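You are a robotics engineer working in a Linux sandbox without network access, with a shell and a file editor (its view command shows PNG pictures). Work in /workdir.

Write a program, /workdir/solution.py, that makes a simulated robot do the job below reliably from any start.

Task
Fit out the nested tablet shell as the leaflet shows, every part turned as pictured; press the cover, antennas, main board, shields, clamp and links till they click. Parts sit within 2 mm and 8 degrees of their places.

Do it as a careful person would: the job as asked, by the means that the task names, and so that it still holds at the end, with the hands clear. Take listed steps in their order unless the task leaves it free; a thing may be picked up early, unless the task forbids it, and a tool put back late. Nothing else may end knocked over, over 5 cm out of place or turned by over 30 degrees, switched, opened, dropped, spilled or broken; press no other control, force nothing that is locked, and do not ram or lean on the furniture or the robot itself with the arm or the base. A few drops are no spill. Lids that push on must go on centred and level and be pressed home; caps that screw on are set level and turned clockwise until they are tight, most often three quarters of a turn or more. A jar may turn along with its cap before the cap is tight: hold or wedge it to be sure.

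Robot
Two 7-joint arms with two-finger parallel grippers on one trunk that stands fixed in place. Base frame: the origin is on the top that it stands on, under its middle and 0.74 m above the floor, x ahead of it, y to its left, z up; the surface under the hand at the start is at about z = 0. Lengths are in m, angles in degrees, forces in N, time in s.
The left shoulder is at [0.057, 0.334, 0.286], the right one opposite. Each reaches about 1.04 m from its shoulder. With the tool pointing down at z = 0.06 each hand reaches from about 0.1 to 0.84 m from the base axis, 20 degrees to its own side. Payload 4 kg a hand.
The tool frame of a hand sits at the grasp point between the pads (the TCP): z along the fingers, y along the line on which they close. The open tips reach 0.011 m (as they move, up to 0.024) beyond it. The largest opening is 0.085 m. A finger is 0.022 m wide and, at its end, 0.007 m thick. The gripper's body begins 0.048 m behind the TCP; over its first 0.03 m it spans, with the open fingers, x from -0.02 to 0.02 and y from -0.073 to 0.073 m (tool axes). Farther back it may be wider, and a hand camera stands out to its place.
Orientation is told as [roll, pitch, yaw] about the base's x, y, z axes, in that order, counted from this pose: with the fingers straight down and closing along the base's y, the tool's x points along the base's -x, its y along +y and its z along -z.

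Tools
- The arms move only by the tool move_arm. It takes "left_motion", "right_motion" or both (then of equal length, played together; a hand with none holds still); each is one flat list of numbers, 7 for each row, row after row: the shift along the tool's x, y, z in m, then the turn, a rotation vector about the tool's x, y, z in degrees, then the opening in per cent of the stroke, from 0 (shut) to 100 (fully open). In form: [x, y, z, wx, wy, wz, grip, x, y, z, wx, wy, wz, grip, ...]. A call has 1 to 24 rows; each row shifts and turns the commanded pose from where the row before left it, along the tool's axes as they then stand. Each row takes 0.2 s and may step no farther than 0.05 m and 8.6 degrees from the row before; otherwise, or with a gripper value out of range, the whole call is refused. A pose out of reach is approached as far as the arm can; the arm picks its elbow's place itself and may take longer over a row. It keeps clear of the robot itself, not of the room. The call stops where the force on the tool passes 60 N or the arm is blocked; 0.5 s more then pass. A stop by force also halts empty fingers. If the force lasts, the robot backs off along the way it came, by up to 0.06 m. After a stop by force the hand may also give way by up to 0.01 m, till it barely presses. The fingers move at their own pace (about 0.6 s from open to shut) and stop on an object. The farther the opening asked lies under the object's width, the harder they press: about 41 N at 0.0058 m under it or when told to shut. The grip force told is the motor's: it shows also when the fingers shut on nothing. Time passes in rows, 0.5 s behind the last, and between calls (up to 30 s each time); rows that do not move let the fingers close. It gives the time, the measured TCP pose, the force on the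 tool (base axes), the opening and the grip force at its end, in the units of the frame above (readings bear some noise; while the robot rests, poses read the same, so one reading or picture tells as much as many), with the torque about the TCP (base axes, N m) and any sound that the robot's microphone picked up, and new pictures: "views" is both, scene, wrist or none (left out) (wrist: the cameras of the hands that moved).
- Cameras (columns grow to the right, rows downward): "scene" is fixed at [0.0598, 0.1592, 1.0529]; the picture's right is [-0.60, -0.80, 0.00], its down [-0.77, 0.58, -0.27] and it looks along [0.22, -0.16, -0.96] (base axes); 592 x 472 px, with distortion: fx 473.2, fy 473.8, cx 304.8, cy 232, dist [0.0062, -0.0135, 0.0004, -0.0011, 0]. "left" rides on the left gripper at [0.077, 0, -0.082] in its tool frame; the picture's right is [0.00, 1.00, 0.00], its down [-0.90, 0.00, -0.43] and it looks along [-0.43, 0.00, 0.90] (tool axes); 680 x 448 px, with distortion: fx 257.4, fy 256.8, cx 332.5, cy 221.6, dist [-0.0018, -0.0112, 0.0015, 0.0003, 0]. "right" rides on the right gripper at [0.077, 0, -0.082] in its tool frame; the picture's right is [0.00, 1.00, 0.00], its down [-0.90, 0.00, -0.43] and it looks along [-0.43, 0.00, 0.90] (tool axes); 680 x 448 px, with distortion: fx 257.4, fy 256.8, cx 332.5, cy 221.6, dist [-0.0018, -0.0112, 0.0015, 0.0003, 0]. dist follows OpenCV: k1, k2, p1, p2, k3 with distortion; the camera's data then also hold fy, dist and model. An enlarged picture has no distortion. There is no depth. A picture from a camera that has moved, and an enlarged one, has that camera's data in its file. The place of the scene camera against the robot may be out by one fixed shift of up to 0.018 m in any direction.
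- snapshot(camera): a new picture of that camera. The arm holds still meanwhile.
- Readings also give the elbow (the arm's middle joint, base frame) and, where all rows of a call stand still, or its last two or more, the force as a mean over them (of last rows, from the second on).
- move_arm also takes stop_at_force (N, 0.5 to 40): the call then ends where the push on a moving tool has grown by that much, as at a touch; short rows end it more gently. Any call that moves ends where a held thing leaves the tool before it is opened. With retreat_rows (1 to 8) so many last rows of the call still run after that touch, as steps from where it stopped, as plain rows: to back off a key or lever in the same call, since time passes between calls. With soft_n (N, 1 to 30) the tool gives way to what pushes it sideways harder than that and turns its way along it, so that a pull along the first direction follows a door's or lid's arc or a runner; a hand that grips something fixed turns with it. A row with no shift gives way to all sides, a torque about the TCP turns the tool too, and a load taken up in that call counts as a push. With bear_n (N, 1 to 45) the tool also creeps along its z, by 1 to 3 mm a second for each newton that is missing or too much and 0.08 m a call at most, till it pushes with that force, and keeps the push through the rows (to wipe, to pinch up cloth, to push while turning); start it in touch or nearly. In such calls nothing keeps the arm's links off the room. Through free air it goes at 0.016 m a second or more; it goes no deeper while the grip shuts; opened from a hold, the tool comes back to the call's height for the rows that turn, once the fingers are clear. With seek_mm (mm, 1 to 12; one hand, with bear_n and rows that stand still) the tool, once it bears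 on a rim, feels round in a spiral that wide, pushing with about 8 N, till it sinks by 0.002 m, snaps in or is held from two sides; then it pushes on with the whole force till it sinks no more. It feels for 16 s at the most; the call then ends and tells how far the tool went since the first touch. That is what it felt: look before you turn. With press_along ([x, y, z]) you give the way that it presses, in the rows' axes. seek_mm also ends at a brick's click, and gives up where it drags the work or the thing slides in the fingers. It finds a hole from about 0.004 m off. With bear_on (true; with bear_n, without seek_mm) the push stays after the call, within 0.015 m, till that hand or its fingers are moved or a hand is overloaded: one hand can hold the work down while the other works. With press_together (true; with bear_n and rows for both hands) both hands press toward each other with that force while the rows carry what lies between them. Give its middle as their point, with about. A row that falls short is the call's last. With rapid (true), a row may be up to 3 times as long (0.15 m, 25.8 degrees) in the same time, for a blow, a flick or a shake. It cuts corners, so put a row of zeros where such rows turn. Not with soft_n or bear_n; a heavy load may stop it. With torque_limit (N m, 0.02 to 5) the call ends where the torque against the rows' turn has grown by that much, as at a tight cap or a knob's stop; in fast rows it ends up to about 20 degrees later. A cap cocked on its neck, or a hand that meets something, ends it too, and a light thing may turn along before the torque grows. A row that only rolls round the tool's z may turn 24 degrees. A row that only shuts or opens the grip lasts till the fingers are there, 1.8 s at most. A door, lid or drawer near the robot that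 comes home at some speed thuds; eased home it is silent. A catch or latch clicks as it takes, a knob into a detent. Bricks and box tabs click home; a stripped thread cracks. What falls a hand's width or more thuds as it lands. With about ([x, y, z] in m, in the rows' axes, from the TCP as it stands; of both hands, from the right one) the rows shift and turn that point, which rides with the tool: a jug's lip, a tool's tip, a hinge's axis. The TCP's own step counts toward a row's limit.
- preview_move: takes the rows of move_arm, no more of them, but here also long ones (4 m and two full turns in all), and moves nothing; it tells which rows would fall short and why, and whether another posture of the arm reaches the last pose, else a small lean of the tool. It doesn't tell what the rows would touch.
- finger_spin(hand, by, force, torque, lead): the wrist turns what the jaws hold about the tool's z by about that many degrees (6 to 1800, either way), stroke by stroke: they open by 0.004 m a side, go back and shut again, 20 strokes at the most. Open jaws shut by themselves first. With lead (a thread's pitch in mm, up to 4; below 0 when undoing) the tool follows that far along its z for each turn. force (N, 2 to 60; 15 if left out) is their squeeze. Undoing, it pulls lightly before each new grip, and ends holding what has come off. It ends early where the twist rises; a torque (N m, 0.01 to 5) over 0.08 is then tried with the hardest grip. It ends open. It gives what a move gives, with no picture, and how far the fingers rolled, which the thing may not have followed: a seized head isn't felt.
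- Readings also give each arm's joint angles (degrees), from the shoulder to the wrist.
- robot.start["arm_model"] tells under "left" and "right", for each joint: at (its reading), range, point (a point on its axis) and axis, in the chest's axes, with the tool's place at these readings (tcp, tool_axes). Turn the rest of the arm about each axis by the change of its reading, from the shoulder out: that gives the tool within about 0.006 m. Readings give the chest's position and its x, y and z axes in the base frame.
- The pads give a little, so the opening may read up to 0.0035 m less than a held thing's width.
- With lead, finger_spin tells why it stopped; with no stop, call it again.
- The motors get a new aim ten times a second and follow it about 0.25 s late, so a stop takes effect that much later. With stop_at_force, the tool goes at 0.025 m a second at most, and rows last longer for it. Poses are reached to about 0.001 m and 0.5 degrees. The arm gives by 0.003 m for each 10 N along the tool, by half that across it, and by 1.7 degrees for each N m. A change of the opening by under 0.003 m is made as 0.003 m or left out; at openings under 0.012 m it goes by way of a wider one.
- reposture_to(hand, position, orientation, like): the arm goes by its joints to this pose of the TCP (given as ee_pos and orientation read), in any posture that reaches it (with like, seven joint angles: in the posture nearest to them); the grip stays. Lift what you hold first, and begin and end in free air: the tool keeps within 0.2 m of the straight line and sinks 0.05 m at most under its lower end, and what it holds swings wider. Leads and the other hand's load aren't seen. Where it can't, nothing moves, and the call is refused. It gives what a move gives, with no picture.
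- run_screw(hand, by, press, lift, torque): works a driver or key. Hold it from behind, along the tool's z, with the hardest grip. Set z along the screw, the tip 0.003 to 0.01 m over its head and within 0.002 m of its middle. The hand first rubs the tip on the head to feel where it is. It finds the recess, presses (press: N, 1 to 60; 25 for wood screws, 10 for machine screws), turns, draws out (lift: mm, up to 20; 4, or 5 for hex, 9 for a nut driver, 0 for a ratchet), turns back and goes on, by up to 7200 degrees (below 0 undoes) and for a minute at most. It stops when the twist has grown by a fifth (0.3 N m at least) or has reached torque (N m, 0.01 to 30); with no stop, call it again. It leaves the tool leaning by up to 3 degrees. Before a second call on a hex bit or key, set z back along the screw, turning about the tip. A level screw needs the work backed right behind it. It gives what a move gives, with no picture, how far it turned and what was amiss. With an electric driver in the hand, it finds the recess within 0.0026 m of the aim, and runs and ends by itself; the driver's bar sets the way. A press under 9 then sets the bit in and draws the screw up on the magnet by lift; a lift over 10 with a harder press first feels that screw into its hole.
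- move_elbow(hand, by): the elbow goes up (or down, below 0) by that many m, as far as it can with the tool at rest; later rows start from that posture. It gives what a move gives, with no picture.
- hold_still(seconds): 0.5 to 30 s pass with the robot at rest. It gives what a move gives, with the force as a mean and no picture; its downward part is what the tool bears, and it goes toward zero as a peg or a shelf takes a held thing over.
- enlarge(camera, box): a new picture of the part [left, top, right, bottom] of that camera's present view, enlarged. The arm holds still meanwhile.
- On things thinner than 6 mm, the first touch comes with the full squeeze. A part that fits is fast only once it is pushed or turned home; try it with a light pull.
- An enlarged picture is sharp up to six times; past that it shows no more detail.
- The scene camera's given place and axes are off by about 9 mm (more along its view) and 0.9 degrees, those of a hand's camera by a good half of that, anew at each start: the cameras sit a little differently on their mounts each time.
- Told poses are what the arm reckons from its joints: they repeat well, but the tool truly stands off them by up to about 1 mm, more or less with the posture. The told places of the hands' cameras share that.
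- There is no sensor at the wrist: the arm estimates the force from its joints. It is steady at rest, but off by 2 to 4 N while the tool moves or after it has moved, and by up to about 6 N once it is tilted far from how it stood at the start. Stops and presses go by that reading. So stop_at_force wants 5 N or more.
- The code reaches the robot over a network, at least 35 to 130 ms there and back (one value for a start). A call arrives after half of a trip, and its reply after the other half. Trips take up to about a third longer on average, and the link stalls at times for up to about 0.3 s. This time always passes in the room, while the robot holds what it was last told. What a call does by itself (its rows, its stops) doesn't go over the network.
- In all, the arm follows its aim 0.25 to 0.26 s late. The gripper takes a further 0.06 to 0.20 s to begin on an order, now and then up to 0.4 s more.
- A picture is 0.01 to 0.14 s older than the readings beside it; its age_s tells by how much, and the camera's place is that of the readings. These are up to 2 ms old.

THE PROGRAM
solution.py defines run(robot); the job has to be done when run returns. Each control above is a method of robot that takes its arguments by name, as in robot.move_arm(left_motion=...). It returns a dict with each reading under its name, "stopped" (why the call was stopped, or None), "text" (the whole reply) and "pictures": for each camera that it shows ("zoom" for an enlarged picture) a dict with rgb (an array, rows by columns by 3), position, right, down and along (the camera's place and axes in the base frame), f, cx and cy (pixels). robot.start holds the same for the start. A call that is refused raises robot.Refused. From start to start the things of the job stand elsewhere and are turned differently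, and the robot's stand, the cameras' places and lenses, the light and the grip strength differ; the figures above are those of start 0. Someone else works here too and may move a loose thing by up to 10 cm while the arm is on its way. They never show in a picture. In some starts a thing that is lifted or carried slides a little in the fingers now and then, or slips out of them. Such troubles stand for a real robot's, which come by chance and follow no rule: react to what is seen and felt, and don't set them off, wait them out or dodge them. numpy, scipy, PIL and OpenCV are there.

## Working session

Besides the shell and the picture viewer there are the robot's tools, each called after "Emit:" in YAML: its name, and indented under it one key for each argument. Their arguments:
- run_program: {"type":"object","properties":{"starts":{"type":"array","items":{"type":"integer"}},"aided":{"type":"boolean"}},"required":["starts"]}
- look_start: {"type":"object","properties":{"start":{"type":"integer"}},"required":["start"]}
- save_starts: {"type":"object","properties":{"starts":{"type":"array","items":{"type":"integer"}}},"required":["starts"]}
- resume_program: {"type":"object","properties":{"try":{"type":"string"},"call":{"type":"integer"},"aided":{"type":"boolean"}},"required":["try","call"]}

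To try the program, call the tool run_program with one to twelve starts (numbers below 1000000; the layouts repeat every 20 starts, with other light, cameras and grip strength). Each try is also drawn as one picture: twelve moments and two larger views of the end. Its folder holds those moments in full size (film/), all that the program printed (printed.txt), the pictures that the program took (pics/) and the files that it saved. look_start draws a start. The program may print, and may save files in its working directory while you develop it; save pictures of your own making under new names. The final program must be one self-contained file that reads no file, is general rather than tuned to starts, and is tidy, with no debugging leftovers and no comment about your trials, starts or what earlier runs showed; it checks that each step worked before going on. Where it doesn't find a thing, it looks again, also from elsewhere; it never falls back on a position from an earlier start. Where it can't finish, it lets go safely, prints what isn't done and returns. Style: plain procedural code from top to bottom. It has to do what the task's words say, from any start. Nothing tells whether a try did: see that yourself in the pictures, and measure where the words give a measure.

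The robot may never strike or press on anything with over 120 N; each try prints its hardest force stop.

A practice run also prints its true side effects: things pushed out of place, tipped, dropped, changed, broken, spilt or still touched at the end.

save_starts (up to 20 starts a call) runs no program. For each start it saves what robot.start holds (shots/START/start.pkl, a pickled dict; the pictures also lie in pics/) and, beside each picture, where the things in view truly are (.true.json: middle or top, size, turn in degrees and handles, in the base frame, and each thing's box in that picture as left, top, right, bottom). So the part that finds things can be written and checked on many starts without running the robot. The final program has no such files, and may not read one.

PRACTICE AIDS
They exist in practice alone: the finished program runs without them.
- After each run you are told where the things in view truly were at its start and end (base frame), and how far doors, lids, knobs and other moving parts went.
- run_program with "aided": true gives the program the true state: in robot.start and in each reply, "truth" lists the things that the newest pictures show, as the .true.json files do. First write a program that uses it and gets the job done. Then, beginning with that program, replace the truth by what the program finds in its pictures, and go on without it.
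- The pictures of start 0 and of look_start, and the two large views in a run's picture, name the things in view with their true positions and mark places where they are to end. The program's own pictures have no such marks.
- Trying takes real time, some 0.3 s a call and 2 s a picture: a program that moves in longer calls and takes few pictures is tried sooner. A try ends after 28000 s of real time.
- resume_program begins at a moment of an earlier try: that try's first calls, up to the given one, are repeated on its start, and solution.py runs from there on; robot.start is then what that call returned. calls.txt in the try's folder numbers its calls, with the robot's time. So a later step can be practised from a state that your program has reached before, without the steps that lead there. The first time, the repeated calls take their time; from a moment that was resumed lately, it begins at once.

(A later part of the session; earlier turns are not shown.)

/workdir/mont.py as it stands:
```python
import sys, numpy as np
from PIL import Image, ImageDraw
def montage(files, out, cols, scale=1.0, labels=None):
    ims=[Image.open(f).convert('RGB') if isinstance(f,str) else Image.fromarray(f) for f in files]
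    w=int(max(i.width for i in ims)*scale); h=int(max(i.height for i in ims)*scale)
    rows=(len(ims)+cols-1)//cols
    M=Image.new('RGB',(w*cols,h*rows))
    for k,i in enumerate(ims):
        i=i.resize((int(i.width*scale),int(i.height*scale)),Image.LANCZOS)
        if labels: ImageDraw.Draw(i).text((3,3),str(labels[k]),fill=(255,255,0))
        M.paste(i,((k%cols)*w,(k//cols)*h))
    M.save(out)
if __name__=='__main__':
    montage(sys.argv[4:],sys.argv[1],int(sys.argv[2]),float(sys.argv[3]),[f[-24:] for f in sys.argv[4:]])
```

View /workdir/v/l441.jpg

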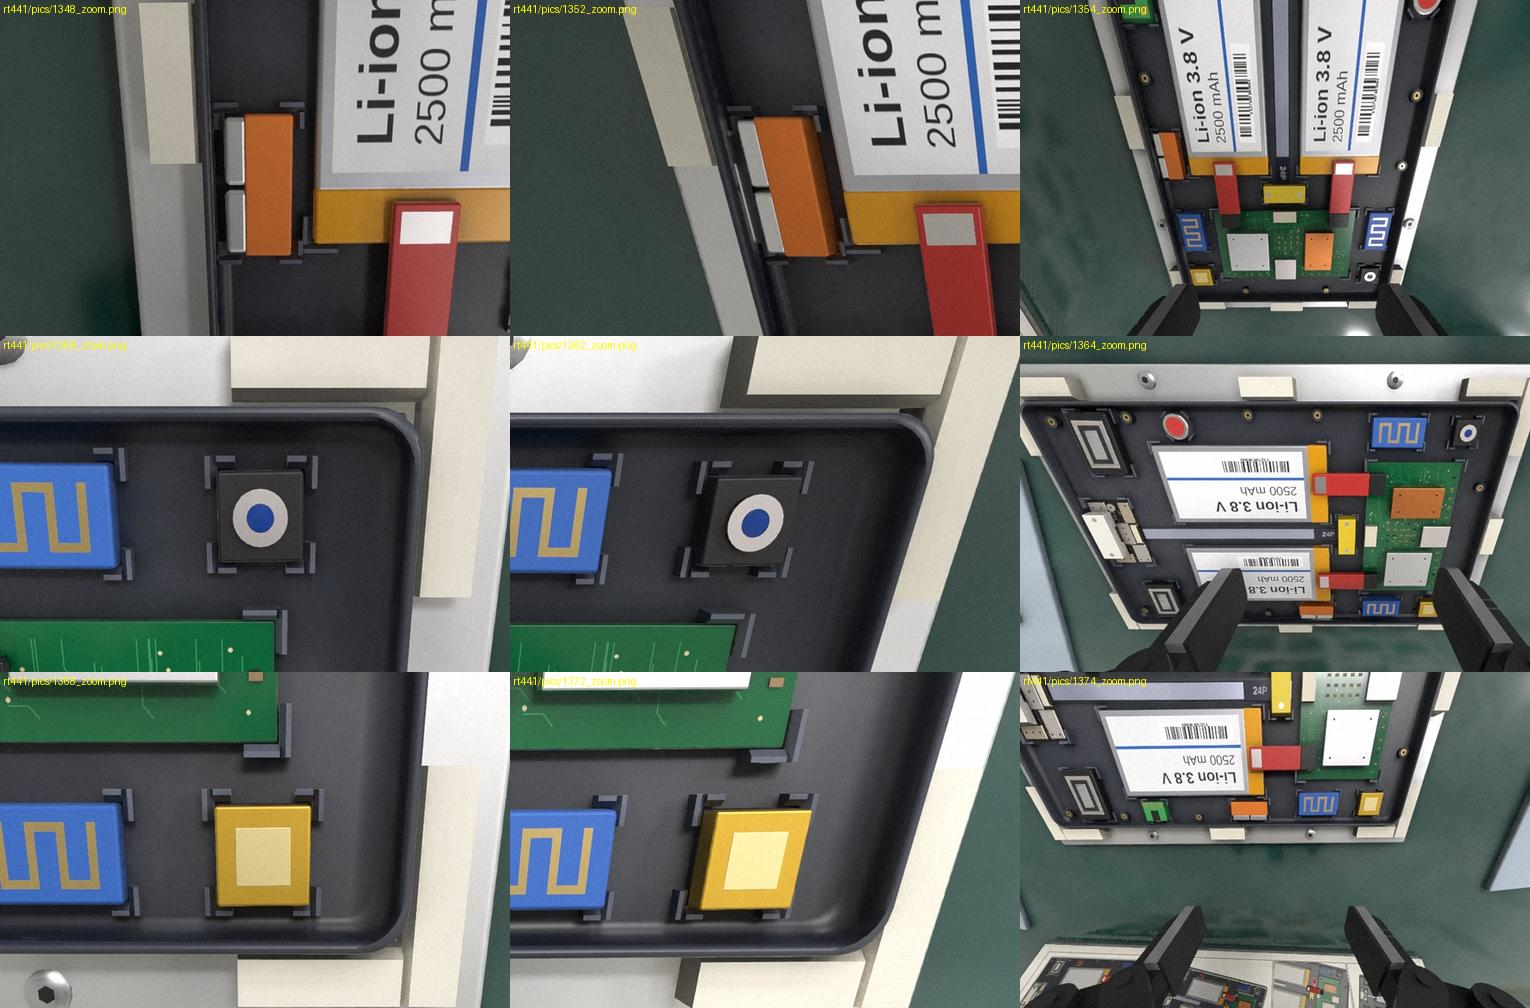

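```bash
cd /workdir && python3 mont.py v/l446.jpg 4 0.6 $(for n in 524 577 635 698 756 813 867 930 987 1040 1109 1115; do echo runs/069_start446/pics/${n}_zoom.png; done)
```

```text
(no output)
```

View /workdir/v/l446.jpg

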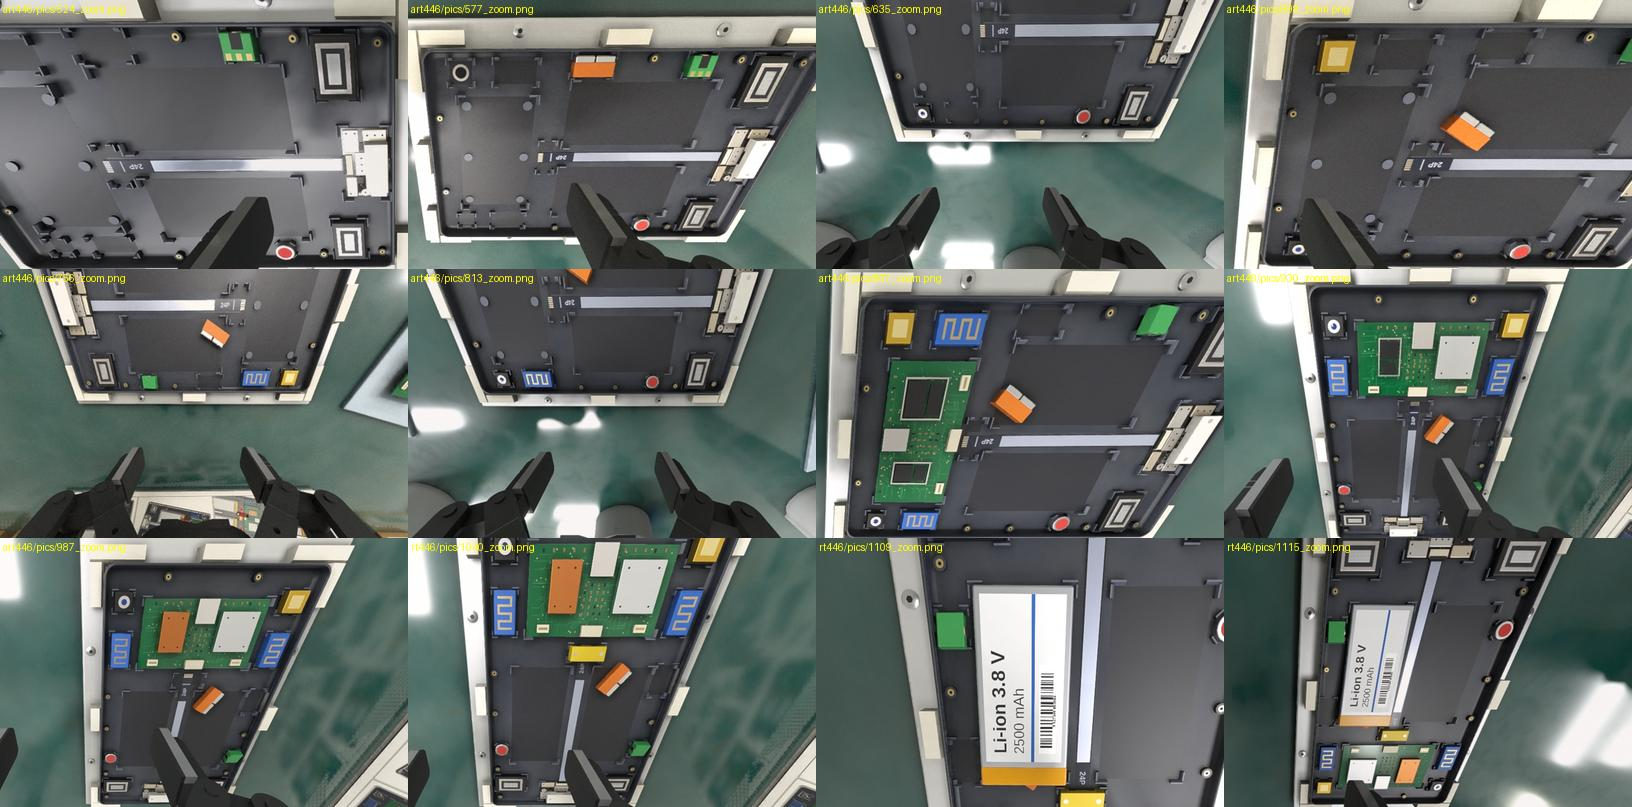

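```bash
cd /workdir && sed -n '608,632p;670,696p' runs/069_start446/calls.txt | cut -c1-200; python3 mont.py v/l446.jpg 4 0.6 $(for n in 610 612 629 635 672 674 692 698; do echo runs/069_start446/pics/${n}_zoom.png; done); md5sum solution.py
```

```text
608 748.1 s hold_still
609 748.2 s enlarge
610 748.9 s preview_move
611 751.9 s move_arm
612 752.7 s move_arm
613 753.8 s hold_still
614 753.9 s enlarge
615 754.9 s move_arm
616 755.7 s move_arm
617 756.5 s move_arm
618 757.9 s move_arm
619 758.9 s move_arm
620 760.3 s move_arm
621 763.7 s move_arm
622 764.7 s move_arm
623 765.8 s hold_still
624 765.9 s enlarge
625 767.0 s hold_still
626 767.1 s enlarge
627 768.3 s move_arm
628 769.3 s move_arm
629 770.1 s move_arm
630 770.9 s move_arm
631 771.7 s move_arm
632 772.5 s move_arm
670 809.2 s move_arm
671 810.3 s hold_still
672 810.4 s enlarge
673 811.4 s move_arm
674 812.8 s move_arm
675 814.0 s move_arm
676 815.4 s move_arm
677 818.7 s move_arm
678 819.7 s move_arm
679 820.8 s hold_still
680 820.9 s enlarge
681 822.0 s hold_still
682 822.1 s enlarge
683 823.3 s move_arm
684 824.1 s move_arm
685 825.0 s move_arm
686 825.7 s move_arm
687 826.5 s move_arm
688 827.3 s move_arm
689 828.2 s move_arm
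690 829.0 s move_arm
691 829.8 s move_arm
692 830.7 s move_arm
693 832.3 s move_arm
694 833.1 s move_arm
695 834.6 s move_arm
696 836.0 s move_arm
af3fb6a0fb58a0fcc498ff905d197510  solution.py
```

View /workdir/v/l446.jpg

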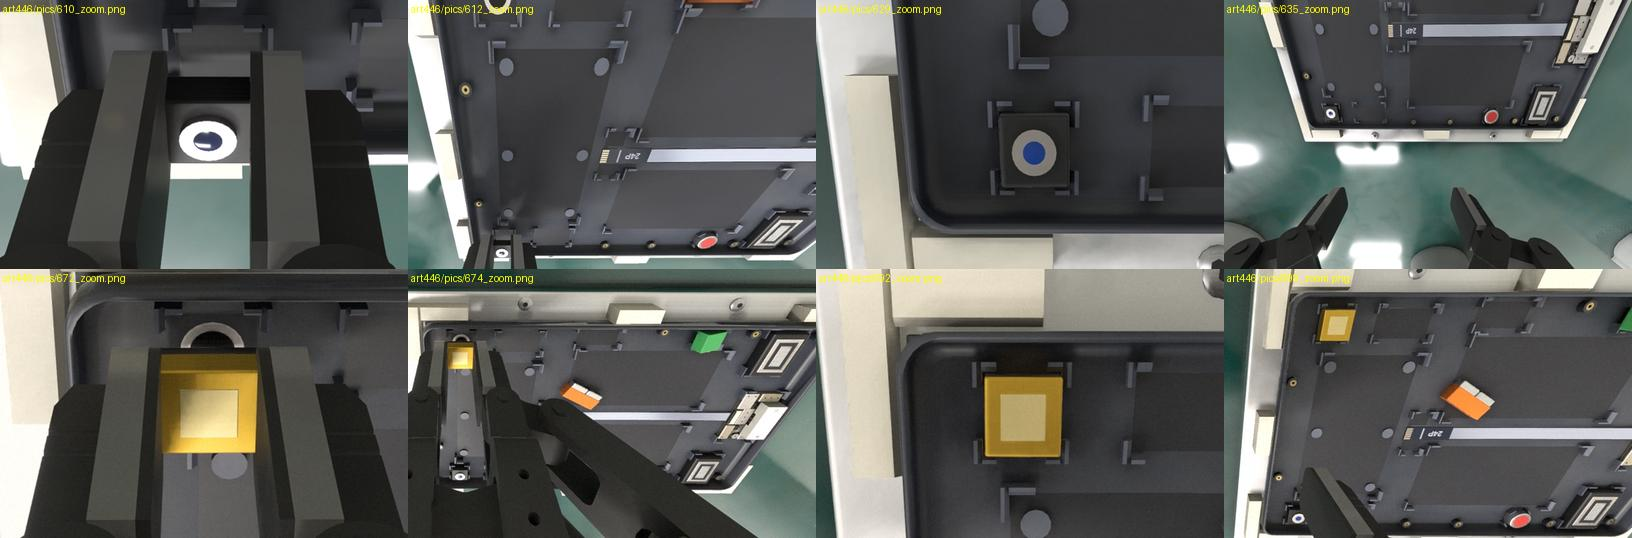

